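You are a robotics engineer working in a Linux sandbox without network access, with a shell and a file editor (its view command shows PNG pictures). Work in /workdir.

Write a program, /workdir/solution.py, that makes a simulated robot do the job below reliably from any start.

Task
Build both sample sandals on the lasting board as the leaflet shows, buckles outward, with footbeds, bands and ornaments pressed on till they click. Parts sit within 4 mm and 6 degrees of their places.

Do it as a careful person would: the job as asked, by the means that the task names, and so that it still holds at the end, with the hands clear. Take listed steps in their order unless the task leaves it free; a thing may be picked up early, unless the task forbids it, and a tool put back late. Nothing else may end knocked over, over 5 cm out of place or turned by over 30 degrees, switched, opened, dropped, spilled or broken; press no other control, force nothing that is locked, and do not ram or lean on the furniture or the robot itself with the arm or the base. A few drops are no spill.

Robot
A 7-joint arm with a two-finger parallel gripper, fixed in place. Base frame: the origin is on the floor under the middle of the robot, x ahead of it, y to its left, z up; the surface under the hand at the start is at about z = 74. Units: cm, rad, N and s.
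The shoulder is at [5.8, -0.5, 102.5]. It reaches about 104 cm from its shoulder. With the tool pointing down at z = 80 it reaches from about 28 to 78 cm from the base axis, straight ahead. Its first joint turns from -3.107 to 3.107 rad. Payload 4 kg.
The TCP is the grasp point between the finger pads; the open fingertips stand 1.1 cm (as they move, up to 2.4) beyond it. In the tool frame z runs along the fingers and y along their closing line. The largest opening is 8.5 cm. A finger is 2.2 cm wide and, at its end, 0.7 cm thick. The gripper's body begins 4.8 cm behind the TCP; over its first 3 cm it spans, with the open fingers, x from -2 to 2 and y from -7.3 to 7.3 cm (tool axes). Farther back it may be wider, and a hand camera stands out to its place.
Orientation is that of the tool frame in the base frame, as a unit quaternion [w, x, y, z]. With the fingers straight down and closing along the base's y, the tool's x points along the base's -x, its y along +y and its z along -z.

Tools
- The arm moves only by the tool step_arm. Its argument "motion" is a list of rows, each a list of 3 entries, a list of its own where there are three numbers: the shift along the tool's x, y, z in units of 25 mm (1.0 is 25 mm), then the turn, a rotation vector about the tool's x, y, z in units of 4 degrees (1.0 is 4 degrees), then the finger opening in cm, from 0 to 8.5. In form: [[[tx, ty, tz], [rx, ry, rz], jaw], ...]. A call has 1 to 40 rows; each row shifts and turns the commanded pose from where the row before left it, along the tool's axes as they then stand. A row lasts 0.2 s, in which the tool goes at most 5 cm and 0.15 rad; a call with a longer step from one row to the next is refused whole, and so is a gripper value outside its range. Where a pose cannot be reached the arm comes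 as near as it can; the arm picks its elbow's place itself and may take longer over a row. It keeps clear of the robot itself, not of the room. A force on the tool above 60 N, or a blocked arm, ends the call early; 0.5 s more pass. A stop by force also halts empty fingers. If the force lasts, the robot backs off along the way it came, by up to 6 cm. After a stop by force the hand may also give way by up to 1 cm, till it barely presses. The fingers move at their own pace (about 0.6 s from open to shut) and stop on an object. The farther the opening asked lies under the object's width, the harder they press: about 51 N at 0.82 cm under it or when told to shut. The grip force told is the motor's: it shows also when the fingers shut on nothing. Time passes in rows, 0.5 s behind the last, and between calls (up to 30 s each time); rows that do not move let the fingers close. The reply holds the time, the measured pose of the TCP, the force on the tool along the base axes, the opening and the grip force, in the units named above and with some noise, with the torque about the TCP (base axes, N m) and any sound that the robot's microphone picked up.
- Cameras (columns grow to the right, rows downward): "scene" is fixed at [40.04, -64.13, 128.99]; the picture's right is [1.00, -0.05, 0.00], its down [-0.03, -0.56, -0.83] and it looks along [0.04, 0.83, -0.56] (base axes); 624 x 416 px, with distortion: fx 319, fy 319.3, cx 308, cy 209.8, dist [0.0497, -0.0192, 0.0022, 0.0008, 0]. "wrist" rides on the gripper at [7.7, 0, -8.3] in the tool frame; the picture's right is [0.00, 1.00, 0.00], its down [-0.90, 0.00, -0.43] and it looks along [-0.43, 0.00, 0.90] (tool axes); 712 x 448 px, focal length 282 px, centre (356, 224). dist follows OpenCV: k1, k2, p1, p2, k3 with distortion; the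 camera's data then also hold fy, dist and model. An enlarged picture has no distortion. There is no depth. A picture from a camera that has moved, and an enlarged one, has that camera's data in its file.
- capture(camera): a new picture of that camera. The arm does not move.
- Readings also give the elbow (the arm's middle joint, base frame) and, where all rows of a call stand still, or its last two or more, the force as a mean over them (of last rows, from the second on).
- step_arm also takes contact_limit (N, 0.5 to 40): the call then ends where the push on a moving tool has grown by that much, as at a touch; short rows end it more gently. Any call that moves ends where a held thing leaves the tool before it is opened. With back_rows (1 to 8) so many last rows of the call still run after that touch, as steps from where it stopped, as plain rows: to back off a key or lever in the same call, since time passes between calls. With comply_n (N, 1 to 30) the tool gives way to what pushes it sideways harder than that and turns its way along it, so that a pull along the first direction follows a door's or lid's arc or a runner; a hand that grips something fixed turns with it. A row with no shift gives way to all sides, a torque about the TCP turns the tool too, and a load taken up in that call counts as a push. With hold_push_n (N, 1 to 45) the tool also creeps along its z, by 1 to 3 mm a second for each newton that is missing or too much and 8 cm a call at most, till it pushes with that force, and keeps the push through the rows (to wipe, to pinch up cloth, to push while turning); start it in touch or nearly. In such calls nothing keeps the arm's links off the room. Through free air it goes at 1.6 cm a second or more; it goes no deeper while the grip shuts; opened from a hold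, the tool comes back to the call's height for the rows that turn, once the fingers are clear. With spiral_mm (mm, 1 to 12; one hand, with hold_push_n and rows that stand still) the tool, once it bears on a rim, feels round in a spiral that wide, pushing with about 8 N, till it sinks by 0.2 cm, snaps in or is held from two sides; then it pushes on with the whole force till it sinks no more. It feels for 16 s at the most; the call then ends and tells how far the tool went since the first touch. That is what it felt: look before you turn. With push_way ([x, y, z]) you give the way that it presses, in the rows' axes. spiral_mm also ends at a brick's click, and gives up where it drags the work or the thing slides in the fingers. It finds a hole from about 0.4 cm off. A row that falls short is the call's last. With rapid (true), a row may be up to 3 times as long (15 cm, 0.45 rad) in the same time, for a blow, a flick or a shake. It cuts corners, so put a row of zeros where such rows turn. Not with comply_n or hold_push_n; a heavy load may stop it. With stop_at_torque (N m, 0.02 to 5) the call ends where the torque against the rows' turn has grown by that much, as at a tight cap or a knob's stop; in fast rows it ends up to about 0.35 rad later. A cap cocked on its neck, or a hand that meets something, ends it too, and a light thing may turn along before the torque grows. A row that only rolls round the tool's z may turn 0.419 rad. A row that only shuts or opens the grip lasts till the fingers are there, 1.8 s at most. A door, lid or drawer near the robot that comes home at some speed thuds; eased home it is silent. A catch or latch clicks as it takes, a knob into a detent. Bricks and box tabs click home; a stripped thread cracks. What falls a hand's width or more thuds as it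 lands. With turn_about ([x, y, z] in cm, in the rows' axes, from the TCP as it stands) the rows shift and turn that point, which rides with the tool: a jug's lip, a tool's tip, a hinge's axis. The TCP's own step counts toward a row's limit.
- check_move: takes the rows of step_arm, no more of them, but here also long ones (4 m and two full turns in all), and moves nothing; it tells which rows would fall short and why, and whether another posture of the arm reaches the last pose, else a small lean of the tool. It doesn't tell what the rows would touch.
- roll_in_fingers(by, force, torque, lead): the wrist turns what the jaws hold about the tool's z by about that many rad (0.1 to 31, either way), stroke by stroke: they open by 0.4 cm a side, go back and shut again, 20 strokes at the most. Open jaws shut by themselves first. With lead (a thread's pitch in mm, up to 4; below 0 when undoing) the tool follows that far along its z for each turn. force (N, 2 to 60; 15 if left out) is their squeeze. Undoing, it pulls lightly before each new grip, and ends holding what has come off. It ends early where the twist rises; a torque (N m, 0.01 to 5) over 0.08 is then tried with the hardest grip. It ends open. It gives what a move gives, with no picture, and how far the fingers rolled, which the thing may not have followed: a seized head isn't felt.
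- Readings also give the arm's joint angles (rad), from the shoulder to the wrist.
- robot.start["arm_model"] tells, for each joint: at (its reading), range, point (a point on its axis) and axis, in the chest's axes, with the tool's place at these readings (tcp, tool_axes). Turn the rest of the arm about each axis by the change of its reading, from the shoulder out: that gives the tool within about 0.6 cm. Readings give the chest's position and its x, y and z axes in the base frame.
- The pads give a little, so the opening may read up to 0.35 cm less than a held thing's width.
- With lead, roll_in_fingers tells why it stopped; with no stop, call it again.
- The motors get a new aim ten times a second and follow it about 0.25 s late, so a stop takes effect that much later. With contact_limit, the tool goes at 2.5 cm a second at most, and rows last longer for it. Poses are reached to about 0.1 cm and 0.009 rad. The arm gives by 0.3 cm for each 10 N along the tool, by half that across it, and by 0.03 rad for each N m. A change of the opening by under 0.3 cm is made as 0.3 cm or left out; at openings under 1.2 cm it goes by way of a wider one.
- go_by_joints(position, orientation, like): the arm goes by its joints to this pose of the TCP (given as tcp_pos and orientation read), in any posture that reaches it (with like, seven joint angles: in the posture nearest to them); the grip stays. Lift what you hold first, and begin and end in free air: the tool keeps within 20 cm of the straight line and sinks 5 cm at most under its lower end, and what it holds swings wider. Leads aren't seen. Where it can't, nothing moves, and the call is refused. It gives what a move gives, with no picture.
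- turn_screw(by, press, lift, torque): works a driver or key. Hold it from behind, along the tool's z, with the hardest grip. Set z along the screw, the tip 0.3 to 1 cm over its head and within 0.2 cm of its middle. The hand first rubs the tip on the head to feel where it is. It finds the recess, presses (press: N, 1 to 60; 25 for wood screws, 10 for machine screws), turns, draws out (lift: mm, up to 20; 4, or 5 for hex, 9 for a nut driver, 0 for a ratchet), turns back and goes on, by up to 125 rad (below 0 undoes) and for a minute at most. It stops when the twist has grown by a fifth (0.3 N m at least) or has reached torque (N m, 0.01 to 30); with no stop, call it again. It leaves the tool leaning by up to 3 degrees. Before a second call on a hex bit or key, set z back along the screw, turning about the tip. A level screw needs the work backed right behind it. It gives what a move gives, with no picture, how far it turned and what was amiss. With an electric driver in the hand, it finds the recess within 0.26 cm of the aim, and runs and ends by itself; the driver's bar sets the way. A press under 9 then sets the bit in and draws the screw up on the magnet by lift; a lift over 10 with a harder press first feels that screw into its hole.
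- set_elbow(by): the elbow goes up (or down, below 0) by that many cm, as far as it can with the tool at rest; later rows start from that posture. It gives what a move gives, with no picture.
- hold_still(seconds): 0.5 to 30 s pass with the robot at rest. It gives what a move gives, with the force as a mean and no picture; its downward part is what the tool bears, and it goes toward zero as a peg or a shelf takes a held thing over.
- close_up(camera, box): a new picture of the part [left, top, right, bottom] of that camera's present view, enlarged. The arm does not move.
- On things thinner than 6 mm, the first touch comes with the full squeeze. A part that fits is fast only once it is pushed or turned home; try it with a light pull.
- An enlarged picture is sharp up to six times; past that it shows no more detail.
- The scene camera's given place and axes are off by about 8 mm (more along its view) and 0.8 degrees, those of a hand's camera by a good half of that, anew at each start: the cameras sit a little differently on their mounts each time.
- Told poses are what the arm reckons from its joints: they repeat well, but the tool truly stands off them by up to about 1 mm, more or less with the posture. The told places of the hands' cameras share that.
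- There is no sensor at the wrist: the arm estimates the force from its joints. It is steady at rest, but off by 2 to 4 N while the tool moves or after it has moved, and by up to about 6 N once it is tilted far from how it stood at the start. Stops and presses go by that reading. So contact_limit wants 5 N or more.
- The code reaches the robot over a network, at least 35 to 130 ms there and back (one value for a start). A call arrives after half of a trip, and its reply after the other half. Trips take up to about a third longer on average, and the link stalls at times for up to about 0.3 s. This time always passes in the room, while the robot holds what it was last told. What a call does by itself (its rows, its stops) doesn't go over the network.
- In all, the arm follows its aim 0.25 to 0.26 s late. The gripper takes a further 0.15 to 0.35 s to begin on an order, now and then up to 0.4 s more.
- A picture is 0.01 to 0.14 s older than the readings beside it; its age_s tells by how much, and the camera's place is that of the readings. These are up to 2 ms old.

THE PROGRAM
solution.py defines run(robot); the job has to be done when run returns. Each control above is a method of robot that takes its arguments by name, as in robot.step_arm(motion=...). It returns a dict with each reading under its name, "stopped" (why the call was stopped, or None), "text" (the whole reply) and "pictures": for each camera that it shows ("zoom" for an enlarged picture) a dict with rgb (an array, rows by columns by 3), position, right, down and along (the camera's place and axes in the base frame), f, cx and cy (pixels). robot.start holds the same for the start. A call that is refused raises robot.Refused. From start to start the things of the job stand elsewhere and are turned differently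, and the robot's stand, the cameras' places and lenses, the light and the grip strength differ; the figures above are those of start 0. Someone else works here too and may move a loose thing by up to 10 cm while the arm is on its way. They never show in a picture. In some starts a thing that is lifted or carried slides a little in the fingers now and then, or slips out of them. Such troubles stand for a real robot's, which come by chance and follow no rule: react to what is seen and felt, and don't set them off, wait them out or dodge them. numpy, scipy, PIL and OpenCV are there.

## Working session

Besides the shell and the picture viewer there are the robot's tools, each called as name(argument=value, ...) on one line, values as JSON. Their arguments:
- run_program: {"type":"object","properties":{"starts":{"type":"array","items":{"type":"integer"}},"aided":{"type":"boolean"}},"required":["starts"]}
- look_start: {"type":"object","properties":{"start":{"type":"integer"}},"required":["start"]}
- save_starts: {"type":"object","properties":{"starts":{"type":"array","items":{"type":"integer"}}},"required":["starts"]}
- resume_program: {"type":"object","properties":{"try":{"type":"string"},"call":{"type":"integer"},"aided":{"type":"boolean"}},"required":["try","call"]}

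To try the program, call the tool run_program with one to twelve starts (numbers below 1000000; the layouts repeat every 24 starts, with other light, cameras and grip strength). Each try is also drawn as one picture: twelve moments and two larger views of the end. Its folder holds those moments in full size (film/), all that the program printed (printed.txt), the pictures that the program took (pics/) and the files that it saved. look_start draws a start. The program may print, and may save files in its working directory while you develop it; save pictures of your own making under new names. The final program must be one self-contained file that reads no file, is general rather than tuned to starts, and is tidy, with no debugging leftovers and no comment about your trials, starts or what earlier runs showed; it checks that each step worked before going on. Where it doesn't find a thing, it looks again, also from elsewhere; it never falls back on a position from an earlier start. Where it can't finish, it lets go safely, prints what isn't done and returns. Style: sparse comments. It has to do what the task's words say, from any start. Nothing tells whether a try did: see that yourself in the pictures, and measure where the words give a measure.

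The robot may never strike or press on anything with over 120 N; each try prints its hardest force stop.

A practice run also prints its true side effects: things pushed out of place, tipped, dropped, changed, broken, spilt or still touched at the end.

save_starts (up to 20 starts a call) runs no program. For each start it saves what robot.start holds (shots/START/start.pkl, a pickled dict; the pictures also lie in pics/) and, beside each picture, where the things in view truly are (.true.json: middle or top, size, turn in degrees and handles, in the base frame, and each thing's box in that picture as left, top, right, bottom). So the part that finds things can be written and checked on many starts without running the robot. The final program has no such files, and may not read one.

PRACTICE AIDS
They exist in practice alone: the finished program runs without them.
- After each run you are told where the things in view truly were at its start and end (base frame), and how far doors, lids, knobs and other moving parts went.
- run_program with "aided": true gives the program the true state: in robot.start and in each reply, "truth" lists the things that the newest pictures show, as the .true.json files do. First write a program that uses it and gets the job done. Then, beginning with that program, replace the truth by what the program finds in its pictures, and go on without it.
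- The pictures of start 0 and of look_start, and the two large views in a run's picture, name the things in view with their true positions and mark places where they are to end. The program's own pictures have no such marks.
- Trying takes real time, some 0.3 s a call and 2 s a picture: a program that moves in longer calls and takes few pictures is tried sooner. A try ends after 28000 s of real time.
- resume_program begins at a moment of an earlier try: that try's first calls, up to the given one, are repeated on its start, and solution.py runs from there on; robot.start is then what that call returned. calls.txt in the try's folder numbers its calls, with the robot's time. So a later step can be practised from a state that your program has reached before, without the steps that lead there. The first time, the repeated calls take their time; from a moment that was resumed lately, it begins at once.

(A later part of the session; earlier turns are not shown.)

```bash
cd /workdir && ls && wc -l src/*.py && cat build.sh final.sh && cat src/z_run.py
```

```text
build.sh
dev.py
dev_fit.py
dev_img.py
dev_kin.py
drift.py
final.sh
lg.sh
lib0.py
mont.py
pics
resume.py
runs
seq.py
shots
sl.sh
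solution.py
src
start0
stats.py
sub.py
tmp
    73 src/a_head.py
   117 src/b_shapes.py
   174 src/c_view.py
   245 src/d_parts.py
   135 src/e_arm.py
   168 src/f_room.py
   101 src/g_eyes.py
   235 src/h_find.py
   125 src/hh_fallen.py
   354 src/i_bench.py
   205 src/j_plan.py
   462 src/k_work.py
    18 src/z_run.py
  2412 total
#!/bin/bash
# build.sh [extra files...]: concatenates src/*.py (+ extras) into solution.py
cd /workdir; cat src/*.py "$@" > solution.py; python3 -c "import ast;ast.parse(open('/workdir/solution.py').read())"; wc -l solution.py
#!/bin/bash
# final build: no dev lines
cd /workdir; cat src/*.py | python3 -c "
import sys,re
for l in sys.stdin:
    m=re.match(r'(\\s*).*#DEV ?(.*)\\n',l)
    if not m: sys.stdout.write(l)
    elif m[2]: print(m[1]+m[2])
" > solution.py; python3 -c "import ast;ast.parse(open('/workdir/solution.py').read())"; wc -l solution.py; grep -c DEV solution.py


def run(robot):
    builder = begin(robot, Builder)  #DEV builder = Builder(robot)
    try:
        builder.survey()
        for part in builder.parts:
            builder.add(part)
        for part in builder.check():
            print(f'The {part.name} went on, but was not seen to sit right at the end.')
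    except Exception as trouble:
        import traceback; traceback.print_exc()  #DEV
        print(f'Stopped: {trouble}.')
    with contextlib.suppress(Trouble, robot.Refused):
        builder.stand_clear()
    missing = [part.name for part in builder.parts if not part.done]
    print(f"Not done: {', '.join(missing)}." if missing else 'Both sandals are built.')
    dump(builder)  #DEV
```

```bash
cd /workdir && cat src/k_work.py
```

```text
# ---------------------------------------------------------------- building

TRIES = 18
SQUEEZE = 1.0
GUIDE_FORCE, FULL_FORCE = 16.0, 48.0
NUDGED = [0.5, 0.5, 0.15, 0.005, 0.005, 0.02]


def padded(points, margin=1.0):
    return (points[:, None] + grid((-margin, margin), (-margin, margin), (0,))).reshape(-1, 3)


class Builder(Bench):
    """Puts the parts on, one by one."""

    def seat(self, part):
        return (part.base.pose if part.base else self.board) @ part.seat

    def miss(self, part, place):
        """How far a part at the place is from its seat at most: sideways, and in height."""
        return mismatch(part, place, self.seat(part))

    def add(self, part):
        if part.done: return  #DEV
        for _ in range(TRIES):
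            try:
                if self.in_hand is not None:
                    self.put_aside()
                if part.pose is None:
                    self.find(part)
                self.advance(part)
            except (Trouble, self.arm.robot.Refused) as trouble:
                print(f'{part.name}: {trouble}')
                log('TROUBLE', trouble)  #DEV
                part.pose, part.upset = None, True
                self.regain_balance()
            checkpoint(self, part.name)  #DEV
            if part.done:
                return
            if part.vain_searches > 3:
                break
        raise Trouble(f'the {part.name} would not go on')

    def regain_balance(self):
        """After a trouble: notes whether the part is still in the hand, and draws the hand up."""
        if self.in_hand is not None and self.width > THIN and not self.arm.squeezing:
            self.in_hand = None
        higher = shift(z=3) @ self.arm.aim
        if self.arm.tool[2, 3] < TABLE + 16 and self.room().arm_clearance(joints_for(higher)[0]) > 1.8:
            self.arm.glide(higher)

    def find(self, part):
        self.arm.grip(OPEN)
        near = self.arm.tool[:3, 3] * [1, 1, 0] + TABLE * Z
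        views = [self.look_at(patch(shift(*near), (-18, 18), (-18, 18)), 42)]
        if part.upset:
            views.append(self.check_board())
            seat = self.seat(part)
            if np.linalg.norm((near - seat[:3, 3])[:2]) < 12 or part.vain_searches:
                with contextlib.suppress(Trouble):
                    part.pose, part.upset = self.study(part, seat[:3, 3], seat), False
        self.sweep(views, part)
        part.vain_searches = part.vain_searches + 1 if part.pose is None else 0
        if part.pose is None:
            self.forget_near(near, np.inf)
            raise Trouble('it was not found')

    def advance(self, part):
        """Brings the part one move nearer to its seat."""
        sideways, height = self.miss(part, part.pose)
        if sideways < 0.5 and height < 0.9 and part.clicked:
            part.done = True
            return
        if sideways < 0.5 and height < 0.9 and part.presses < 3:
            return self.press_home(part)
        if sideways < 0.3 and height < 0.25:
            part.done = True
            if part.clicks:
                print(f'{part.name}: it sits home, but no click was heard')
            return
        room = self.room(part)
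        final = free_costs(room, part, self.seat(part), 2.0)[part.twins].min(0)
        here = free_costs(room, part, part.pose)
        direct = (here + final).min()
        log('advance', part.name, show(part.pose), 'direct', round(direct, 2), 'here', round(here.min(), 2), 'final', round(final.min(), 2))  #DEV
        flat = part.kind not in BANDS and part.pose[2, 2] > 0.99 and part.pose[2, 3] < TABLE + 0.3
        if flat and (np.isinf(here).all() or part.kind in THICKNESS and direct > final.min() + 1.5):
            worst = min(direct - 0.7, final.min() + 2.5) if np.isfinite(here).any() else np.inf
            drag = plan_drag(room, part, final, self.edge, worst)
            if drag is not None:
                return self.drag(part, *drag)
        grasp, place = plan_transfer(room, part, here, final, self.edge)
        if grasp is None:
            return self.shove(part, *plan_shove(room, part))
        self.pick(part, grasp)
        if place is None:
            self.mount(part)
        else:
            self.put_down(place)

    def sighted(self, part, view, least):
        """Measures a resting part anew, if the view shows it near where it was last seen."""
        for play, angle in ((0.6, 0.1), (1.8, 0.35)):
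            with contextlib.suppress(Trouble):
                place, share = fit_level([view], part.shape, part.pose, play, angle, self.around(part))
                log('sight', show(part.pose), show(place), round(share, 2))  #DEV
                if share > least:
                    part.pose = buckle_righted(view, part, place)
                    return True
        return False

    def approach(self, part, grasp):
        """Brings the hand over a resting part, making sure that this still lies where it was seen."""
        expected = apply(part.pose, part.points)
        self.go(shift(z=RISE) @ part.pose @ grasp)
        hidden = self.eyes.misses(apply(inv(self.arm.tool), expected)).mean() > 0.5
        seen = not hidden and self.sighted(part, self.eyes.look(padded(expected, 1.5)), 0.62)
        if not seen and not self.sighted(part, self.look_at(padded(expected, 2.5), 30), 0.5):
            raise Trouble('it is not where it was')
        moved = np.linalg.norm(apply(part.pose, part.points) - expected, axis=1).max()
        goal = part.pose @ grasp
        if moved > 3 or moved > 0.5 and not self.room(part).allows(goal[None], self.arm.jaw, over=-0.1)[0]:
            raise Trouble('it lies otherwise than was thought')
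        if not seen:
            self.go(shift(z=RISE) @ goal)
        self.arm.move(shift(z=RISE - 1) @ goal)
        return goal

    def forget_near(self, place, reach=16):
        for part in self.parts:
            if not part.done and part.pose is not None and np.linalg.norm(part.pose[:2, 3] - place[:2]) < reach:
                part.pose = None

    def drag(self, part, tool, way):
        log('drag', show(tool), way.round(1))  #DEV
        arm = self.arm
        arm.grip(PRESS_GAP)
        tool = self.approach(part, inv(part.pose) @ tool)
        arm.touch(shift(z=1) @ tool, step=0.4)
        if arm.tool[2, 3] < tool[2, 3] + 1.4:
            arm.touch(shift(z=0.2 - part.top[2]) @ tool)
        part.pose = None
        if abs(arm.tool[2, 3] - tool[2, 3]) > 0.45:
            raise Trouble('the fingers did not come down on its top')
        arm.move(shift(z=-0.15) @ arm.aim)
        arm.move(shift(*way) @ arm.aim, step=0.6)
        arm.lift_off(3.5)
        self.find(part)

    def shove(self, part, tool, way):
        log('shove', show(tool), way.round(1))  #DEV
        arm = self.arm
        arm.grip(PRESS_GAP)
        tool = self.approach(part, inv(part.pose) @ tool)
        part.shoves += 1
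        part.pose, part.upset = None, True
        arm.touch(tool, step=0.4)
        arm.touch(shift(*way) @ arm.aim, step=0.4)
        arm.glide(shift(*-0.3 * unit(way)) @ arm.aim)
        arm.lift_off(RISE)

    def pick(self, part, choice):
        arm, grasp, width = self.arm, part.grasps[choice], part.widths[choice]
        log('pick', grasp[:3, 3].round(2), 'width', round(width, 2), 'lean', np.degrees(np.arctan2((part.pose @ grasp)[2, 0], -(part.pose @ grasp)[2, 2])).round())  #DEV
        arm.grip(opening(width))
        goal = self.approach(part, grasp)
        part.shun(grasp, 0.2 * (part.picks > 0))
        part.picks += 1
        arm.touch(goal, step=0.4, near=0.35)
        if arm.tool[2, 3] > goal[2, 3] + 0.35:
            part.shun(grasp, 1.0)
            self.forget_near(goal[:3, 3])
            raise Trouble('the fingers came down on something')
        arm.grip(width - SQUEEZE)
        if abs(arm.gap - width) > 1 or width > THIN and not arm.squeezing:
            arm.grip(opening(width))
            raise Trouble('the fingers missed it')
        held = inv(arm.tool) @ part.pose
        self.in_hand, self.grasp, self.width, self.picked_at = part, grasp, width, goal
        self.held, self.grip_seen = shift(y=-(held @ grasp)[1, 3]) @ held, False
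        arm.move(shift(z=RISE) @ arm.aim, step=1.5)

    def look_at_load(self):
        return self.eyes.look(padded(apply(self.arm.tool, self.load())))

    def weigh_up(self, view):
        """Measures how the part sits in the fingers; it may have slid and swung about their closing line."""
        part, expected = self.in_hand, view.tool @ self.held
        squeezed = (self.arm.gap - 0.16) / self.width if part.kind == 'outsole' else 1
        shape, pinch = part.shape.squeezed(self.held, squeezed), inv(self.held) @ shift(z=fingertip(self.width) - 0.5)
        frame = pinch @ pose(turn(Y, np.arctan2(pinch[2, 0], pinch[2, 2])))
        guesses = [(expected, [0.3, 0.2, 0.25, 0.02, 0.03, 0.025]), (expected, [0.6, 0.15, 0.3, 0.03, 0.1, 0.2])]
        guesses += [(expected @ frame @ pose(turn(Y, swing)) @ inv(frame), [1.1, 0.15, 1.2, 0.03, 0.1, 0.04])
                    for swing in np.radians(sorted(range(-40, 41, 8), key=abs))]
        place, share = None, 0
        for k, (guess, spread) in enumerate(guesses):
            with contextlib.suppress(Trouble):
                found = fit([view], shape, guess, spread, frame, self.around(part))
                place, share = found if found[1] > share + 0.04 * (k > 0) else (place, share)
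            if share > 0.87:
                break
        log('in hand', k, place is not None and tw(inv(view.tool) @ place @ inv(self.held)), round(share, 2))  #DEV
        self.grip_seen = share > 0.65
        if not self.grip_seen:
            raise Trouble('it has slid in the fingers')
        self.held = inv(view.tool) @ place
        if buckle_righted(view, part, place) is not place:
            raise Trouble('its buckle is on the other side')

    def let_go(self):
        part, arm = self.in_hand, self.arm
        part.pose, self.in_hand = arm.tool @ self.held, None
        arm.grip(opening(self.width))
        arm.move(shift(z=RISE) @ arm.aim)

    def put_down(self, place):
        part, arm = self.in_hand, self.arm
        log('put down', show(place))  #DEV
        self.go(shift(z=RISE) @ place @ inv(self.held))
        if self.width > THIN:
            self.weigh_up(self.look_at_load())
        goal = place @ inv(self.held)
        arm.move(shift(z=3) @ goal)
        arm.touch(shift(z=0.6) @ goal, step=0.4)
        if arm.tool[2, 3] > goal[2, 3] + 0.9:
            self.forget_near(place[:3, 3])
            raise Trouble('something lies where it was to be put down')
        arm.touch(shift(z=-0.15) @ goal)
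        self.let_go()
        part.pose = place
        if not part.lies_flat(place):
            part.pose, part.upset = None, True

    def put_aside(self):
        """Puts the part back where it was picked up, however it sits in the fingers."""
        part, sag = self.in_hand, TABLE - apply(self.picked_at, self.load())[:, 2].min()
        self.go(shift(z=4 + max(sag, 0)) @ self.picked_at)
        self.arm.touch(self.picked_at, step=0.3)
        self.let_go()
        part.pose = None

    def hidden_share(self, tool, points):
        """How many of the points the hand and its load would hide from the camera."""
        eye, local = self.eyes.mount[:3, 3], apply(inv(tool), points)
        rays = local[:, None] + np.linspace(0, 1, 100)[:, None] * (eye - local)[:, None]
        return np.mean(self.eyes.misses(local) | self.in_hand.shape.contains(apply(inv(self.held), rays)).any(1))

    def hover(self, part):
        """Holds the part above its seat so that the camera sees both; returns which way round it will go on."""
        room, seat = self.room(), self.seat(part)
        goals = seat @ part.symmetries @ inv(self.held)
        feet = apply(seat, part.points[part.points[:, 2] < 0.01]) + part.depth * Z
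        joints, slack = joints_for(goals)
        costs = (np.arccos(np.clip(-goals[:, 2, 2], -1, 1)) ** 2 + 4 * np.maximum(0.25 - slack, 0)
                 + 0.03 * np.abs(joints - self.arm.joints).max(1))
        for k in np.argsort(costs):
            if not room.allows(goals[k][None], opening(self.width), over=-0.25)[0]:
                continue
            heights, shares = part.depth + np.array([3, 4.5, 2]), (0, 0.5, 1)
            ahead = unit(goals[k][:3, 0] * [1, 1, 0])
            if part.kind in THICKNESS:
                heights, shares = (heights, shares) if self.grip_seen else ((8, 9.5, 11), (1,))
                offsets = [seat[:3, :3] @ [-back, 7.5 * way, up]
                           for back, way, up in grid((0, 5), (-part.side, part.side), heights)]
            else:
                offsets = [across * np.cross(Z, ahead) - back * ahead + up * Z
                           for across, back, up in grid((0, 2.5, -2.5), (3, 2, 4.5, 1, 0, -2), heights)]
                offsets.sort(key=lambda offset: self.hidden_share(shift(*offset) @ goals[k], feet) // 0.26)
            for offset in offsets:
                tools = pose(p=offset * grid(shares, (1,))[:, [0, 0, 1]]) @ goals[k]
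                if room.allows(tools, self.arm.gap, self.load(), over=0.3).all():
                    log('hover', (offset @ goals[k][:3, :3]).round(1))  #DEV
                    self.go(tools[-1])
                    return part.symmetries[k], offset[2]
        part.shun(self.grasp, 1.0 * (not self.grip_seen))
        raise Trouble('it cannot be put on as it is held')

    def sight_base(self, part, view):
        """Measures the base in the same picture as the held part, so that the camera's errors cancel."""
        base = part.base if part.base and part.base.base else None
        shape, expected = (base.shape, base.pose) if base else (self.board_shape, self.board)
        others = [(part.shape, view.tool @ self.held), *self.around(base)]
        level = shift(*shape.points.mean(0))
        across_view = level @ pose((inv(expected) @ view.camera)[:3, :3])
        place, share = None, 0
        for frame, spread in ((level, NUDGED), (level, [1.0, 1.0, 0.2, 0.005, 0.005, 0.03]),
                              (across_view, [0.7, 0.7, 0.4, 0.008, 0.008, 0.008])):
            found = fit([view], shape, expected, spread, frame, others)
            place, share = found if found[1] > share + 0.05 else (place, share)
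            log('base', show(expected), tw(inv(expected) @ found[0]), round(found[1], 2))  #DEV
            if share > 0.7:
                break
        # Glare can blot out half the outline of a white sole.
        if share < 0.3:
            raise Trouble('its base is not where it was')
        if part.kind in BANDS:
            # Seen at a slant, the outline tells only roughly where along the sole the slots lie.
            slots = Shape()
            add_slots(slots, part.kind, part.side, THICKNESS['footbed'] - 0.07, 0.07)
            with contextlib.suppress(Trouble):
                closer, share = fit([view], slots, place, [0.35, 0.1, 0.01, 0.001, 0.001, 0.005],
                                    shift(*slots.points.mean(0)), others)
                log('slots', tw(inv(place) @ closer), round(share, 2))  #DEV
                place = closer if share > 0.7 else place
        self.carry_along(place @ inv(expected), part.side if base else None)

    def has_turned(self):
        """Looks whether the held part has turned in the fingers since it was last seen."""
        before = self.held
        self.weigh_up(self.look_at_load())
        return apart(before, self.held)[1] > 0.07

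    def push_on(self, part, goal):
        """Lowers the held part onto its seat and presses; tells whether it has gone in far enough to be let go."""
        arm, clicks, home = self.arm, self.arm.clicks, goal[2, 3]
        entered = home + (0.17 if part.kind in ORNAMENTS else 0.35 if part.base else 0.55)

        def on_rim():
            return arm.clicks == clicks and entered - 0.05 < arm.tool[2, 3] < home + part.depth + 0.3

        arm.touch(shift(z=part.depth + 0.5) @ goal, step=0.4)
        if part.kind == 'flower' and self.has_turned():
            return False
        if arm.tool[2, 3] < home + part.depth + 0.9:
            arm.glide(rest=1)
            arm.touch(shift(z=-0.2) @ goal)
        log('touched', (arm.tool - goal)[:3, 3].round(2))  #DEV
        if part.base and on_rim():
            arm.press(GUIDE_FORCE, home + 0.12)
            log('guided', (arm.tool - goal)[:3, 3].round(2))  #DEV
        if part.base and on_rim():
            arm.feel_round(GUIDE_FORCE)
            log('felt', (arm.tool - goal)[:3, 3].round(2))  #DEV
        went_in = arm.tool[2, 3] < entered
        if went_in and part.clicks and arm.clicks == clicks:
            arm.press(FULL_FORCE, home - 0.3)
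            log('pressed', (arm.tool - goal)[:3, 3].round(2))  #DEV
        part.clicked, part.presses = arm.clicks > clicks, 0
        if part.clicked and arm.tool[2, 3] > home + 0.1:
            # The snap can draw the sandal up to the hand, out of its recess.
            arm.glide(shift(z=-min(arm.tool[2, 3] - home + 0.1, 0.45)) @ arm.aim, step=0.15, rest=1)
            log('lowered', (arm.tool - goal)[:3, 3].round(2))  #DEV
        if went_in and part.kind not in THICKNESS and not part.clicked:
            # It may only have given way in the fingers.
            self.weigh_up(self.look_at_load())
            sideways, height = self.miss(part, arm.tool @ self.held)
            log('unclicked', round(sideways, 2), round(height, 2))  #DEV
            went_in = sideways < 0.5 and height < part.depth - 0.15
        return went_in or part.clicked

    def mount(self, part):
        arm = self.arm
        if part.kind in THICKNESS:
            self.hover(part)
            self.weigh_up(self.look_at_load())
        for _ in range(4):
            turned, height = self.hover(part)
            both = np.vstack([apply(T, part.points) for T in (arm.tool @ self.held, self.seat(part))])
            view = self.eyes.look(padded(both, 1.5))
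            self.weigh_up(view)
            if part.kind in ORNAMENTS and (self.grasp @ self.held)[2, 2] < 0.97:
                raise Trouble('it has tipped in the fingers')
            self.sight_base(part, view)
            goal = self.seat(part) @ turned @ inv(self.held)
            if not self.room().allows(goal[None], opening(self.width), over=-0.25)[0]:
                continue
            arm.move(shift(z=height) @ goal)
            if self.push_on(part, goal):
                self.let_go()
                part.pose = self.seat(part) @ turned
                return self.inspect(part)
            arm.move(shift(z=height + goal[2, 3] - arm.aim[2, 3]) @ arm.aim, step=0.6)
        raise Trouble('it does not go in')

    def inspect(self, part):
        """Measures a part that has just been put on."""
        view = self.eyes.look(padded(apply(part.pose, part.points)))
        expected, others, best = part.pose, self.around(part), (None, 0)
        frame, rise = shift(*part.shape.points.mean(0)), 0.05 if part.clicked else 0.2
        for play, angle, search in ((0.1, 0.01, False), (0.5, 0.05, True)):
            found = fit([view], part.shape, expected, [play, play, rise, 0.01, 0.01, angle], frame, others, search)
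            best = max(best, found, key=lambda other: other[1])
            log('inspect', tw(inv(self.seat(part)) @ best[0]), round(best[1], 2))  #DEV
            if best[1] > 0.75:
                break
        part.pose = best[0] if best[1] > 0.55 else expected if part.clicked else None
        if part.pose is None:
            raise Trouble('it is not on its seat')
        sideways, height = self.miss(part, part.pose)
        log('miss', round(sideways, 2), round(height, 2), part.clicked)  #DEV
        loose_fit = not part.clicks and sideways < 0.35 if part.base else part.presses > 0 and sideways < 0.21
        part.done = part.clicked or (loose_fit and height < 0.3)

    def press_home(self, part):
        """Presses on top of a part that sits on its seat; an outsole is rubbed round till it is in its recess."""
        arm, clicks, seat = self.arm, self.arm.clicks, self.seat(part)
        spots = [part.top] if part.base else [part.top + x * X for x in (0, -9.5, 3)]
        spot = max(spots, key=lambda spot: max(np.linalg.norm(apply(seat, spot) - apply(part.pose, spot)), 0.21))
        point, along = apply(part.pose, spot), heading(seat[:, 0])
        tools = fingertip_poses(point, [along, along + np.pi])
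        tool = first_allowed(self.room(part), tools, PRESS_GAP, [0 * Z, RISE * Z])
        if tool is None:
            raise Trouble('its top cannot be reached')
        arm.grip(PRESS_GAP)
        self.go(shift(z=3) @ tool)
        arm.move(shift(z=1.5) @ tool, rest=1)
        arm.touch(shift(z=-0.5) @ tool)
        if not part.base:
            arm.move(shift(z=-0.15) @ arm.aim)
            middle = shift(*(apply(seat, spot) - point)[:2]) @ arm.aim
            for way in (-X, Y, X, -Y, -X, 0 * X):
                arm.move(shift(*0.35 * seat[:3, :3] @ way) @ middle, step=0.2)
        elif arm.clicks == clicks:
            arm.press(FULL_FORCE + 3 * part.presses if part.clicks else GUIDE_FORCE, tool[2, 3] - 1.5)
        part.presses += 1
        part.clicked = arm.clicks > clicks
        if part.clicked:
            part.pose = shift(z=(seat - part.pose)[2, 3]) @ part.pose
        arm.lift_off(RISE)
        arm.grip(OPEN)
        self.inspect(part)

    def check(self):
        """Looks the finished sandals over against the board; returns the parts that are not seen to sit right."""
        self.arm.grip(OPEN)
        area = patch(self.board @ shift(z=BOARD_TOP + 3), (-13, 13), (-11, 11))
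        doubtful = [part for part in self.parts if part.clicks]
        for yaw in (0, 1.6, -1.6, 2.5):
            view = self.look_at(area, 25, yaw=heading(self.board[:, 0]) + yaw)
            board = fit([view], self.board_shape, self.board, NUDGED, others=self.around(None))[0]
            doubtful = [part for part in doubtful if not self.sits_right(part, view, board)]
            if not doubtful:
                break
        return doubtful

    def sits_right(self, part, view, board):
        seat = functools.reduce(np.matmul, [other.seat for other in [part, *part.bases()][::-1]], board)
        try:
            place, share = fit([view], part.shape, board @ inv(self.board) @ part.pose,
                               [0.4, 0.4, 0.1, 0.01, 0.01, 0.05], others=self.around(part))
        except Trouble:
            return False
        log('check', part.name, tw(inv(seat) @ place), round(share, 2))  #DEV
        return share > 0.5 and apart(place, seat)[0] < 0.4

    def stand_clear(self):
        """Leaves the hand empty, open and well above the bench."""
        arm = self.arm
        if self.in_hand is not None:
            try:
                self.put_aside()
            except Trouble:
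                arm.glide(shift(z=TABLE - arm.tool[2, 3]) @ arm.tool, step=0.5, contact_limit=6)
                self.let_go()
        if arm.tool[2, 3] < TABLE + 20:
            for up in (14, 9, 4):
                if self.room().allows(shift(z=up) @ arm.aim[None], arm.jaw)[0]:
                    arm.glide(shift(z=up) @ arm.aim)
                    break
        arm.grip(OPEN)
```

```bash
cd /workdir && cat src/e_arm.py && cat src/i_bench.py
```

```text
# ---------------------------------------------------------------- the arm

SHOULDER = np.array([6.0, 0.0, 102.48])
UPPER, FORE, HAND = 42.08, 31.44, 30.95
HALF_TURN = np.diag([-1.0, -1.0, 1.0])
OPEN = 8.5
GIVE = np.array([0.02, 0.02, 0.06])  # cm for each N


def pointing_down(yaw, pitch=0.0):
    """Tool axes with the camera's side towards yaw and the fingers leaning that way by pitch."""
    return turn(Z, yaw) @ np.diag([1.0, -1.0, -1.0]) @ turn(Y, pitch)


def joints_for(T):
    """Joint angles with the elbow up, and how far they keep from their limits (below 0: out of reach)."""
    R = T[..., :3, :3]
    d = T[..., :3, 3] - HAND * R[..., 2] - SHOULDER
    q1 = np.arctan2(d[..., 1], d[..., 0])
    q4 = np.arccos(np.clip(((d ** 2).sum(-1) - UPPER ** 2 - FORE ** 2) / (2 * UPPER * FORE), -1, 1))
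    q2 = (np.arctan2(np.hypot(d[..., 0], d[..., 1]), d[..., 2])
          - np.arctan2(FORE * np.sin(q4), UPPER + FORE * np.cos(q4)))
    M = np.swapaxes(turn(Z, q1) @ turn(Y, q2 + q4), -1, -2) @ R @ HALF_TURN
    sign = np.where(np.abs(np.arctan2(M[..., 1, 2], M[..., 0, 2])) < 2.3, 1, -1)
    q5 = -np.arctan2(sign * M[..., 1, 2], sign * M[..., 0, 2])
    q6 = sign * np.arccos(np.clip(M[..., 2, 2], -1, 1))
    q7 = -np.arctan2(sign * M[..., 2, 1], -sign * M[..., 2, 0])
    slack = np.min([q4 - 0.3, 2.4 - q4, 1.95 - np.abs(q6), np.abs(q6) - 0.12, 2.85 - np.abs(q7), 2.8 - np.abs(q1)], 0)
    return np.stack([q1, q2, 0 * q1, q4, q5, q6, q7], -1), slack


def links(q):
    """Elbow, wrist and tool pose at the joint angles q."""
    R = turn(Z, q[..., 0]) @ turn(Y, q[..., 1])
    elbow = SHOULDER + UPPER * R[..., 2]
    R = R @ turn(Z, -q[..., 2]) @ turn(Y, q[..., 3])
    wrist = elbow + FORE * R[..., 2]
    R = R @ turn(Z, -q[..., 4]) @ turn(Y, q[..., 5]) @ turn(Z, -q[..., 6]) @ HALF_TURN
    return elbow, wrist, pose(R, wrist + HAND * R[..., 2])


def tool_pose(reply):
    return pose(Rotation.from_quat(np.roll(reply['orientation'], -1)).as_matrix(), reply['tcp_pos'])


class Arm:
    """The robot's controls, with the latest readings and the pose last asked for."""

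    def __init__(self, robot):
        self.robot, self.jaw, self.clicks, self.unloaded = robot, OPEN, 0, np.zeros(3)
        self.note(robot.start, tool_pose(robot.start))

    def note(self, reply, aim):
        self.tool, self.joints = tool_pose(reply), np.array(reply['joint angles'])
        self.force, self.gap = np.array(reply['contact_force']), reply['finger_gap']
        self.stopped, self.squeezing = reply['stopped'], reply['finger_force'] > 5
        self.aim = self.tool if self.stopped else aim
        self.clicks += reply['text'].partition('heard:')[2].count('snap')
        return self.stopped

    def glide(self, target=None, jaw=None, step=2.0, rest=0, **options):
        """Goes straight to target in rows of at most step; returns why it stopped early, if it did."""
        target = self.aim if target is None else target
        self.jaw = self.jaw if jaw is None else jaw
        whole = untwist(inv(self.aim) @ target)
        count = int(np.clip(np.ceil(max(np.linalg.norm(whole[:3]) / step, np.linalg.norm(whole[3:]) / 0.08)),
                            1, 40 - rest))
        poses = [twist(whole * k / count) for k in range(count + 1)]
        moves = [untwist(inv(a) @ b) for a, b in zip(poses, poses[1:])] + [np.zeros(6)] * rest
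        rows = [[(v[:3] / 2.5).tolist(), (np.degrees(v[3:]) / 4).tolist(), float(self.jaw)] for v in moves]
        start = self.aim
        if self.note(self.robot.step_arm(motion=rows, **options), target) and 'as far along' in self.stopped:
            done = apply(inv(start), self.tool[:3, 3]) @ whole[:3] / (whole[:3] @ whole[:3] + 1e-6)
            self.aim = start @ twist(whole * np.clip(done, 0, 1))
        return self.stopped

    def grip(self, jaw):
        return self.glide(jaw=float(np.clip(jaw, 0, OPEN)), rest=2)

    def move(self, target, **options):
        if self.glide(target, **options):
            raise Trouble(f'the arm {self.stopped}')

    def lift_off(self, height):
        """Draws up the empty fingers; after a press the robot may stop once, taking them for loaded."""
        target = shift(z=height) @ self.aim
        if self.glide(target):
            self.move(target)

    def touch(self, target, step=0.15, near=0.45):
        """Goes slowly towards target until something is felt; the force is noisy, so a touch must repeat."""
        self.unloaded, last = self.force, None
        for _ in range(4):
            if self.glide(target, step=step, contact_limit=6) and 'as was asked' not in self.stopped:
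                raise Trouble(f'the arm {self.stopped}')
            repeated = last is not None and apart(self.tool, last)[0] < 0.2
            if not self.stopped or repeated or apart(self.tool, target)[0] < near:
                return
            last = self.tool

    def press(self, limit, floor):
        """Pushes down, harder while nothing gives, until it clicks, reaches floor or slides off; then eases off."""
        clicks, level, first, force = self.clicks, self.aim[:3, :3], self.tool, min(12, limit)
        for _ in range(14):
            height, missing = self.tool[2, 3], force * Z - (self.force - self.unloaded)
            if (height < floor or self.clicks > clicks or (force == limit and missing[2] < 2)
                    or np.linalg.norm((self.tool - first)[:2, 3]) > 0.35):
                break
            if self.glide(pose(first[:3, :3] @ self.tool[:3, :3].T @ self.aim[:3, :3],
                               self.aim[:3, 3] - np.clip(missing * GIVE, -0.7, 0.7)), step=0.25, rest=1):
                break
            if height - self.tool[2, 3] < 0.15:
                force = min(force + 7, limit)
        self.glide(pose(level, self.tool[:3, 3]), step=1.0)

    def feel_round(self, force):
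        """Feels round in a small spiral for the hole under the held part."""
        reply = self.robot.step_arm(motion=[[[0, 0, 0], [0, 0, 0], float(self.jaw)]] * 2, hold_push_n=force,
                                    spiral_mm=3, push_way=(-self.tool[2, :3]).tolist())
        self.note(reply, self.aim + pose(p=reply['tcp_pos']) - pose(p=self.tool[:3, 3]))

    def swing(self, joints, halvings=3):
        """Goes by the joints; a move that the robot refuses is made in shorter pieces."""
        target = links(joints)[2]
        orientation = np.roll(Rotation.from_matrix(target[:3, :3]).as_quat(), 1)
        try:
            reply = self.robot.go_by_joints(position=target[:3, 3].tolist(), orientation=orientation.tolist(),
                                            like=joints.tolist())
        except self.robot.Refused:
            if not halvings:
                return self.glide(target)
            return self.swing((self.joints + joints) / 2, halvings - 1) or self.swing(joints, halvings - 1)
        return self.note(reply, target)


# ---------------------------------------------------------------- the bench

LEAFLET_BEFORE_BOARD = 20.8
LAST_HEIGHT, TALLEST = 8.0, 27.0
SWING = 0.45


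def patch(T, xs, ys):
    """Points over a rectangle of the plane of T."""
    return apply(T, grid(np.linspace(*xs, 5), np.linspace(*ys, 5), (0,)))


def clumps(points, size):
    """Splits points into groups no bigger than size."""
    while len(points) > 15:
        end = points[np.linalg.norm(points - points.mean(0), axis=1).argmax()]
        near = np.linalg.norm(points - end, axis=1) < size
        yield points[near]
        points = points[~near]


class Bench:
    """Keeps track of what lies where, and moves the arm between it."""

    def __init__(self, robot):
        self.arm = Arm(robot)
        self.eyes = Eyes(self.arm)
        self.camera = np.array(robot.start['pictures']['scene']['position'])
        self.parts, self.board_shape, self.last_shape = make_parts(), board_shape(), last_shape()
        self.small_parts = [part for part in self.parts if part.kind not in THICKNESS]
        self.board = self.leaflet = self.table = self.edge = None
        self.lasts, self.trail = [], []
        self.in_hand = self.held = self.grasp = self.width = self.picked_at = None
        self.grip_seen = False

    def room(self, without=None):
        if self.edge is None:
            return Room(self.camera, self.leaflet, TABLE + (TALLEST if self.leaflet is None else LAST_HEIGHT))
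        room = Room(self.camera, self.leaflet)
        room.heights[drawn([(hull_of((self.edge[:, None] + circle(12)).reshape(-1, 2)) + EXTENT) / CELL],
                           room.heights.shape) == 0] = TABLE + TALLEST
        room.add(self.board_shape, self.board)
        for place in self.lasts:
            room.add(self.last_shape, shift(z=1) @ place, 1.0)
        for part in self.parts:
            if part not in (without, self.in_hand) and part.pose is not None:
                room.add(part.shape, part.pose)
        return room

    def load(self):
        """Points of the held part in the tool frame; until it has been seen, a sole may have swung either way."""
        if self.in_hand is None:
            return None
        swings = (-SWING, 0, SWING) if self.in_hand.kind in THICKNESS and not self.grip_seen else (0,)
        pinch = shift(z=fingertip(self.arm.gap))
        return np.vstack([apply(pinch @ pose(turn(Y, swing)) @ inv(pinch) @ self.held, self.in_hand.points)
                          for swing in swings])

    def go_to_any(self, targets):
        """Goes to the first of the tool poses to which there is a free way."""
        arm, room = self.arm, self.room()
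        ways = (room.route(arm.joints, joints_for(tool)[0], arm.gap, self.load(), self.trail[-2:]) for tool in targets)
        way = next(filter(None, ways), None)
        if way is None:
            raise Trouble('there is no free way for the arm')
        for joints in way:
            self.trail.append(arm.joints)
            if arm.swing(joints):
                raise Trouble(f'the arm stopped on its way: {arm.stopped}')

    def go(self, target):
        self.go_to_any([target])

    def look_at(self, points, distance, room=None, **wishes):
        self.go_to_any(self.eyes.viewpoints(room or self.room(), points, distance, **wishes))
        return self.eyes.look(points)

    def chart(self, view, middle, half, scale):
        return Chart(view, Room(self.camera, self.leaflet), self.table, np.r_[middle[:2], TABLE + 1], half, scale)

    def find_board(self):
        self.arm.glide(shift(z=max(2, TABLE + TALLEST + 9 - self.arm.tool[2, 3])) @ self.arm.tool, OPEN)
        start = heading(self.arm.tool[:3, 3] - SHOULDER)
        ways = np.r_[np.clip(start, -2.4, 0.6), np.arange(1.2, -2.8, -0.5)]
        for way in [ways[0], *sorted(ways[1:], key=lambda other: abs(other - start))]:
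            with contextlib.suppress(Trouble):
                view = self.look_at(patch(planar(*SHOULDER[:2], way), (45, 80), (-40, 40)), 48, yaw=way)
                self.table = table_tint([view])
                self.board = spot_board(self.chart(view, view.camera[:3, 3], 60, 2), self.board_shape)
                if self.board is not None:
                    self.board = planar(*self.board[:2, 3], heading(self.board[:, 0]))
                    return
        raise Trouble('the lasting board was not found')

    def find_leaflet(self, views):
        """Searches for the leaflet's edges ever more widely before the board, if need be from other sides."""
        shape, before_board = leaflet_shape(), self.board @ shift(-LEAFLET_BEFORE_BOARD)
        for _ in range(3):
            best = None, 0
            for play, angle in ((1.5, 0.03), (5, 0.12), (11, 0.25)):
                with contextlib.suppress(Trouble):
                    best = max(best, fit_level(views, shape, before_board, play, angle), key=lambda found: found[1])
                if best[1] > 0.7:
                    break
            log('leaflet', show(best[0]), round(best[1], 2))  #DEV
            if best[1] > 0.5:
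                self.leaflet = best[0]
                return
            views = [self.look_at(patch(self.board, (-32, 8), (-26, 26)), 52, avoid=views)]
        raise Trouble('the leaflet was not found')

    def calibrate(self, views):
        for yaw, distance in ((0, 24), (1.6, 27), (-1.6, 27), (2.5, 30)):
            views.append(self.look_at(patch(self.board @ shift(z=BOARD_TOP), (-13, 13), (-11, 11)), distance,
                                      yaw=heading(self.board[:, 0]) + yaw))
        for play in (1.5, 0.25):
            fits = [fit_any_height(view, self.board_shape, self.board, play) for view in views]
            good = [(view, place) for view, (place, share) in zip(views, fits) if share > 0.6]
            if len(good) < 3:
                raise Trouble('the lasting board was not seen well enough')
            self.board = self.eyes.calibrate([view for view, _ in good], self.board_shape, [place for _, place in good])
            for view in views:
                view.camera = view.told @ self.eyes.correction

    def carry_along(self, move, side=None):
        """Notes that one sandal, or else the board with both, is seen to have moved."""
        for part in self.parts:
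            if part.done and side in (None, part.side):
                part.pose = move @ part.pose
        if side is None:
            self.board = move @ self.board

    def check_board(self):
        """Looks whether the board has been pushed; returns the view."""
        view = self.look_at(patch(self.board, (-18, 22), (-20, 20)), 42)
        for play, angle in ((0.5, 0.02), (4, 0.15), (11, 0.4)):
            place, share = fit_level([view], self.board_shape, self.board, play, angle, self.around(None))
            log('board', tw(inv(self.board) @ place), round(share, 2))  #DEV
            if share > 0.6:
                if apart(place, self.board)[0] > 0.3 or apart(place, self.board)[1] > 0.02:
                    self.carry_along(place @ inv(self.board))
                break
        return view

    def overview(self, across):
        return self.look_at(patch(self.board, (-40, 26), (across - 21, across + 21)), 48)

    def get_bearings(self):
        self.find_board()
        middle = self.look_at(patch(self.board, (-26, 14), (-24, 24)), 48)
        self.find_leaflet([middle])
        sides = [self.overview(across) for across in (-38, 38)]
        self.calibrate([middle])
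        views = [middle, *sides]
        for view in views:
            view.camera = view.told @ self.eyes.correction
        self.find_leaflet(views)
        self.map_table(views)
        self.sweep(views)
        checkpoint(self, 'survey')  #DEV

    def survey(self):
        if self.edge is not None: return  #DEV
        for tries_left in (2, 1, 0):
            try:
                return self.get_bearings()
            except Trouble:
                if not tries_left:
                    raise

    def map_table(self, views):
        """Finds the table's outline and the lasts on it."""
        charts = [self.chart(view, self.board[:3, 3], 80, 3) for view in views]
        bare = shrunk(np.any([chart.plain for chart in charts], 0), 1)
        table = max(charts[0].blobs(swollen(bare, 8 * self.eyes.hard_light), 100), key=np.sum)
        self.edge = hull_of(charts[0].points[bare & table])
        self.lasts = []
        self.spot_lasts(charts)
        # So far they may have been partly hidden, and so be taken the wrong way round.
        if self.lasts:
            with contextlib.suppress(Trouble):
                area = np.vstack([patch(place, (-17, 17), (-7, 7)) for place in self.lasts])
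                views.append(self.look_at(area, 42))
                self.spot_lasts([self.chart(views[-1], area.mean(0), 40, 3)])

    def spot_lasts(self, charts):
        found = []
        for chart in charts:
            yellow = chart.seen & (chart.colours[..., 2] < -0.75) & (chart.colours[..., 1] > 0) & self.on_table(chart)
            for blob in chart.blobs(binary_fill_holes(yellow), 30):
                middle, along = chart.points[blob].mean(0), np.linalg.eigh(np.cov(chart.points[blob].T))[1][:, -1]
                poses = [planar(*middle[:2], heading(way) + yaw)
                         for way in (along, -along) for yaw in np.radians(range(-18, 19, 6))]
                found.append(chart.matches(blob, self.last_shape.hulls, poses, 1.0)[0])
        known, self.lasts = self.lasts, []
        for place in [place for _, place in sorted(found, key=lambda match: -match[0])] + known:
            if all(apart(place, other)[0] > 7 for other in self.lasts):
                self.lasts.append(place)

    def on_table(self, chart):
        return drawn([(self.edge - chart.origin) * chart.scale - 0.5], chart.seen.shape) > 0

    def unexplained(self, chart, margin):
        """Where the chart shows the table, or something on it that is not yet known."""
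        known = chart.mask(self.board_shape.hulls, self.board)
        for place in self.lasts:
            known |= swollen(chart.mask(self.last_shape.hulls, place), 0.4 * chart.scale)
        for part in self.parts:
            if part.pose is not None:
                known |= chart.mask(part.shape.hulls, part.pose)
        return chart.seen & self.on_table(chart) & ~swollen(known, margin * chart.scale)

    def lost(self, kinds):
        return [part for part in self.parts if part.pose is None and part.kind in kinds]

    def sweep(self, views, wanted=None):
        """Searches the views, and then the parts of the table that have been seen least, until no part is lost."""
        spots = grid(np.arange(-110, 110, 3.0), np.arange(-110, 110, 3.0), (TABLE + 1,))
        room = self.room()
        inside = drawn([(self.edge + EXTENT) / CELL], room.heights.shape)[tuple(cells(spots).T[::-1])] > 0
        spots = spots[inside & (room.to_leaflet(spots) > 1) & (np.linalg.norm(spots - SHOULDER, axis=1) < 106)]
        near = np.linalg.norm(spots[:, None] - spots, axis=2) < 17
        doubt, fresh, tried = np.ones(len(spots)), views, []
        for _ in range(8):
            self.search(fresh)
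            for view in fresh:
                if wanted and (wanted.pose is None or wanted.upset):
                    self.retrieve(wanted, view, tried)
            if all(part.pose is not None for part in self.parts):
                return
            for view in fresh:
                doubt[np.all([in_sight(view, room, spots + way) for way in grid((-2, 2), (-2, 2), (0,))], 0)] *= 0.1
            chosen = near[(near @ doubt).argmax()]
            chosen = chosen & (doubt > 0.5 * doubt[chosen].max())
            doubt[chosen] *= 0.5
            views, fresh = [*views], []
            with contextlib.suppress(Trouble):
                fresh.append(self.look_at(spots[chosen], 40, avoid=views))
            views += fresh

    def search(self, views):
        """Finds the lost parts that the views show, going closer for the small ones."""
        charts = [self.chart(view, view.camera[:3, 3], 1.2 * (view.camera[2, 3] - TABLE), 2.5) for view in views]
        for part in self.lost(THICKNESS):
            part.pose = max((spot_sole(chart, self.unexplained(chart, 0), part) for chart in charts),
                            key=lambda found: found[0], default=(0, None))[1]
        places = []
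        for view in views:
            chart = self.chart(view, view.camera[:3, 3], 1.1 * (view.camera[2, 3] - TABLE), 5)
            odd = self.unexplained(chart, 0.7) & ~chart.bare & shrunk(self.on_table(chart), 4)
            for blob in chart.blobs(swollen(odd, 1), 2.5, 70):
                for points in clumps(chart.points[blob & odd], 8.5):
                    place = (points.min(0) + points.max(0)) / 2
                    places.append((unit(view.camera[:3, 3] - place)[2], place, points))
        left = []
        for _, place, points in sorted(places, key=lambda found: -found[0]):
            if all(np.linalg.norm(place - other) > 2.5 for other, _ in left):
                left.append((place, points))
        while left and self.lost([*BANDS, *ORNAMENTS]):
            place, points = left.pop(np.argmin([np.linalg.norm(other - self.arm.tool[:3, 3]) for other, _ in left]))
            if not self.accounted_for(points):
                with contextlib.suppress(Trouble):
                    self.examine(place, np.linalg.norm(points - place, axis=1).max() + 2.5)

    def accounted_for(self, points):
        known = [apply(part.pose, part.points) for part in self.small_parts if part.pose is not None]
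        return bool(known) and (KDTree(np.vstack(known)[:, :2]).query(points[:, :2])[0] < 1.5).mean() > 0.8

    def examine(self, place, radius):
        """Looks closely at a place and notes the small parts there."""
        view = self.look_at(patch(shift(*place), *[(-radius, radius)] * 2), 27, self.hands_high())
        chart = self.chart(view, place, radius + 1, 10)
        for _ in range(3):
            evidence = self.unexplained(chart, 0.1) & ~chart.bare
            blobs = chart.blobs(swollen(self.unexplained(chart, 0.5) & evidence, 2), 3.5)
            middles = [(chart.points[blob].min(0) + chart.points[blob].max(0)) / 2 for blob in blobs]
            for middle in sorted(middles, key=lambda other: np.linalg.norm(other - place)):
                if np.linalg.norm(middle - place) < radius - 1.5:
                    part, T, share = identify(chart, evidence, middle, self.small_parts)
                    log('identify', part and part.name, show(T), round(share, 2))  #DEV
                    if part is not None and not part.done and (part.pose is None or share > 0.72):
                        part.pose, part.upset = T, part.upset and share < 0.9
                        break
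            else:
                return

    def clues(self, view, part, middle, half, scale):
        things = [(self.board_shape, self.board, BOARD_TINT), *((self.last_shape, T, LAST_TINT) for T in self.lasts)]
        things += [(other.shape, other.pose, tint_of(other if other.kind in THICKNESS else part))
                   for other in self.parts if other.pose is not None and other is not part]
        chart = self.chart(view, middle, half, scale)
        chart.seen &= self.on_table(chart)
        return Clues(chart, part, things)

    def retrieve(self, part, view, tried):
        """Looks from several sides at what may be the part in the view, however and on whatever that lies."""
        eye = view.camera[:3, 3]
        peaks = self.clues(view, part, eye, 1.1 * (eye[2] - TABLE), 6).peaks()
        peaks.sort(key=lambda peak: -peak[1] * np.exp(-np.linalg.norm(peak[0] - eye) / 40))
        log('peaks', *[(p[:2].round(1).tolist(), round(float(d), 2)) for p, d in peaks[:6]])  #DEV
        limit = len(tried) + 4
        for place, _ in peaks:
            if len(tried) < limit and all(np.linalg.norm(place - other) > 3 for other in tried):
                tried.append(place)
                with contextlib.suppress(Trouble):
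                    part.pose, part.upset = self.study(part, place), False
                    return

    def study(self, part, place, seat=None):
        """The pose of a part that may lie any way round near the place. On its seat it need not stand out."""
        radius, clues = part.size / 2 + 3.5, []
        while len(clues) < 4:
            area = patch(shift(*place[:2], self.ground().height(place) + 1), *[(-radius, radius)] * 2)
            view = self.look_at(area, 20 + radius, self.hands_high(), avoid=[c.chart.view for c in clues])
            clues.append(self.clues(view, part, place, radius + 4, 12))
            if len(clues) == 1 and seat is None:
                peaks = [peak for peak in clues[0].peaks() if np.linalg.norm(peak[0] - place) < radius]
                if not peaks:
                    raise Trouble('nothing like it is there')
                place = max(peaks, key=lambda peak: peak[1])[0]
        ground = self.ground(part)
        if seat is None:
            guesses = likely_poses(clues, ground, part, meeting_point(clues, ground, part, place))
        else:
            above_seat = apply(seat, part.shape.points.mean(0)) + part.depth * Z
            guesses = [seat, *likely_poses(clues, ground, part, above_seat)]
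        found, share = spot_fallen([c.chart.view for c in clues], ground, part, guesses, self.around(part))
        log('study', part.name, place.round(2).tolist(), [c.chart.view.call for c in clues], show(found), round(share, 2))  #DEV
        checkpoint(self, 'study')  #DEV
        if share < 0.58:
            raise Trouble('it is something else')
        return found

    def around(self, part):
        """The parts already on the sandals, which may hide this one."""
        return [(other.shape, other.pose) for other in self.parts if other.done and other is not part]

    def ground(self, without=None):
        """What a part can lie on: the table, the board and the soles, each a little smaller than it is."""
        room = Room(self.camera)
        room.add(self.board_shape, self.board, 0)
        for part in self.parts:
            if part.kind in THICKNESS and part.pose is not None and part is not without:
                room.add(part.shape, part.pose, 0)
        room.heights = cv2.erode(room.heights, np.ones((5, 5)))
        return room

    def hands_high(self):
        """The room as it is while some parts may stand anywhere."""
        room = self.room()
        room.heights[room.heights < TABLE + TALLEST] += 6
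        return room
```

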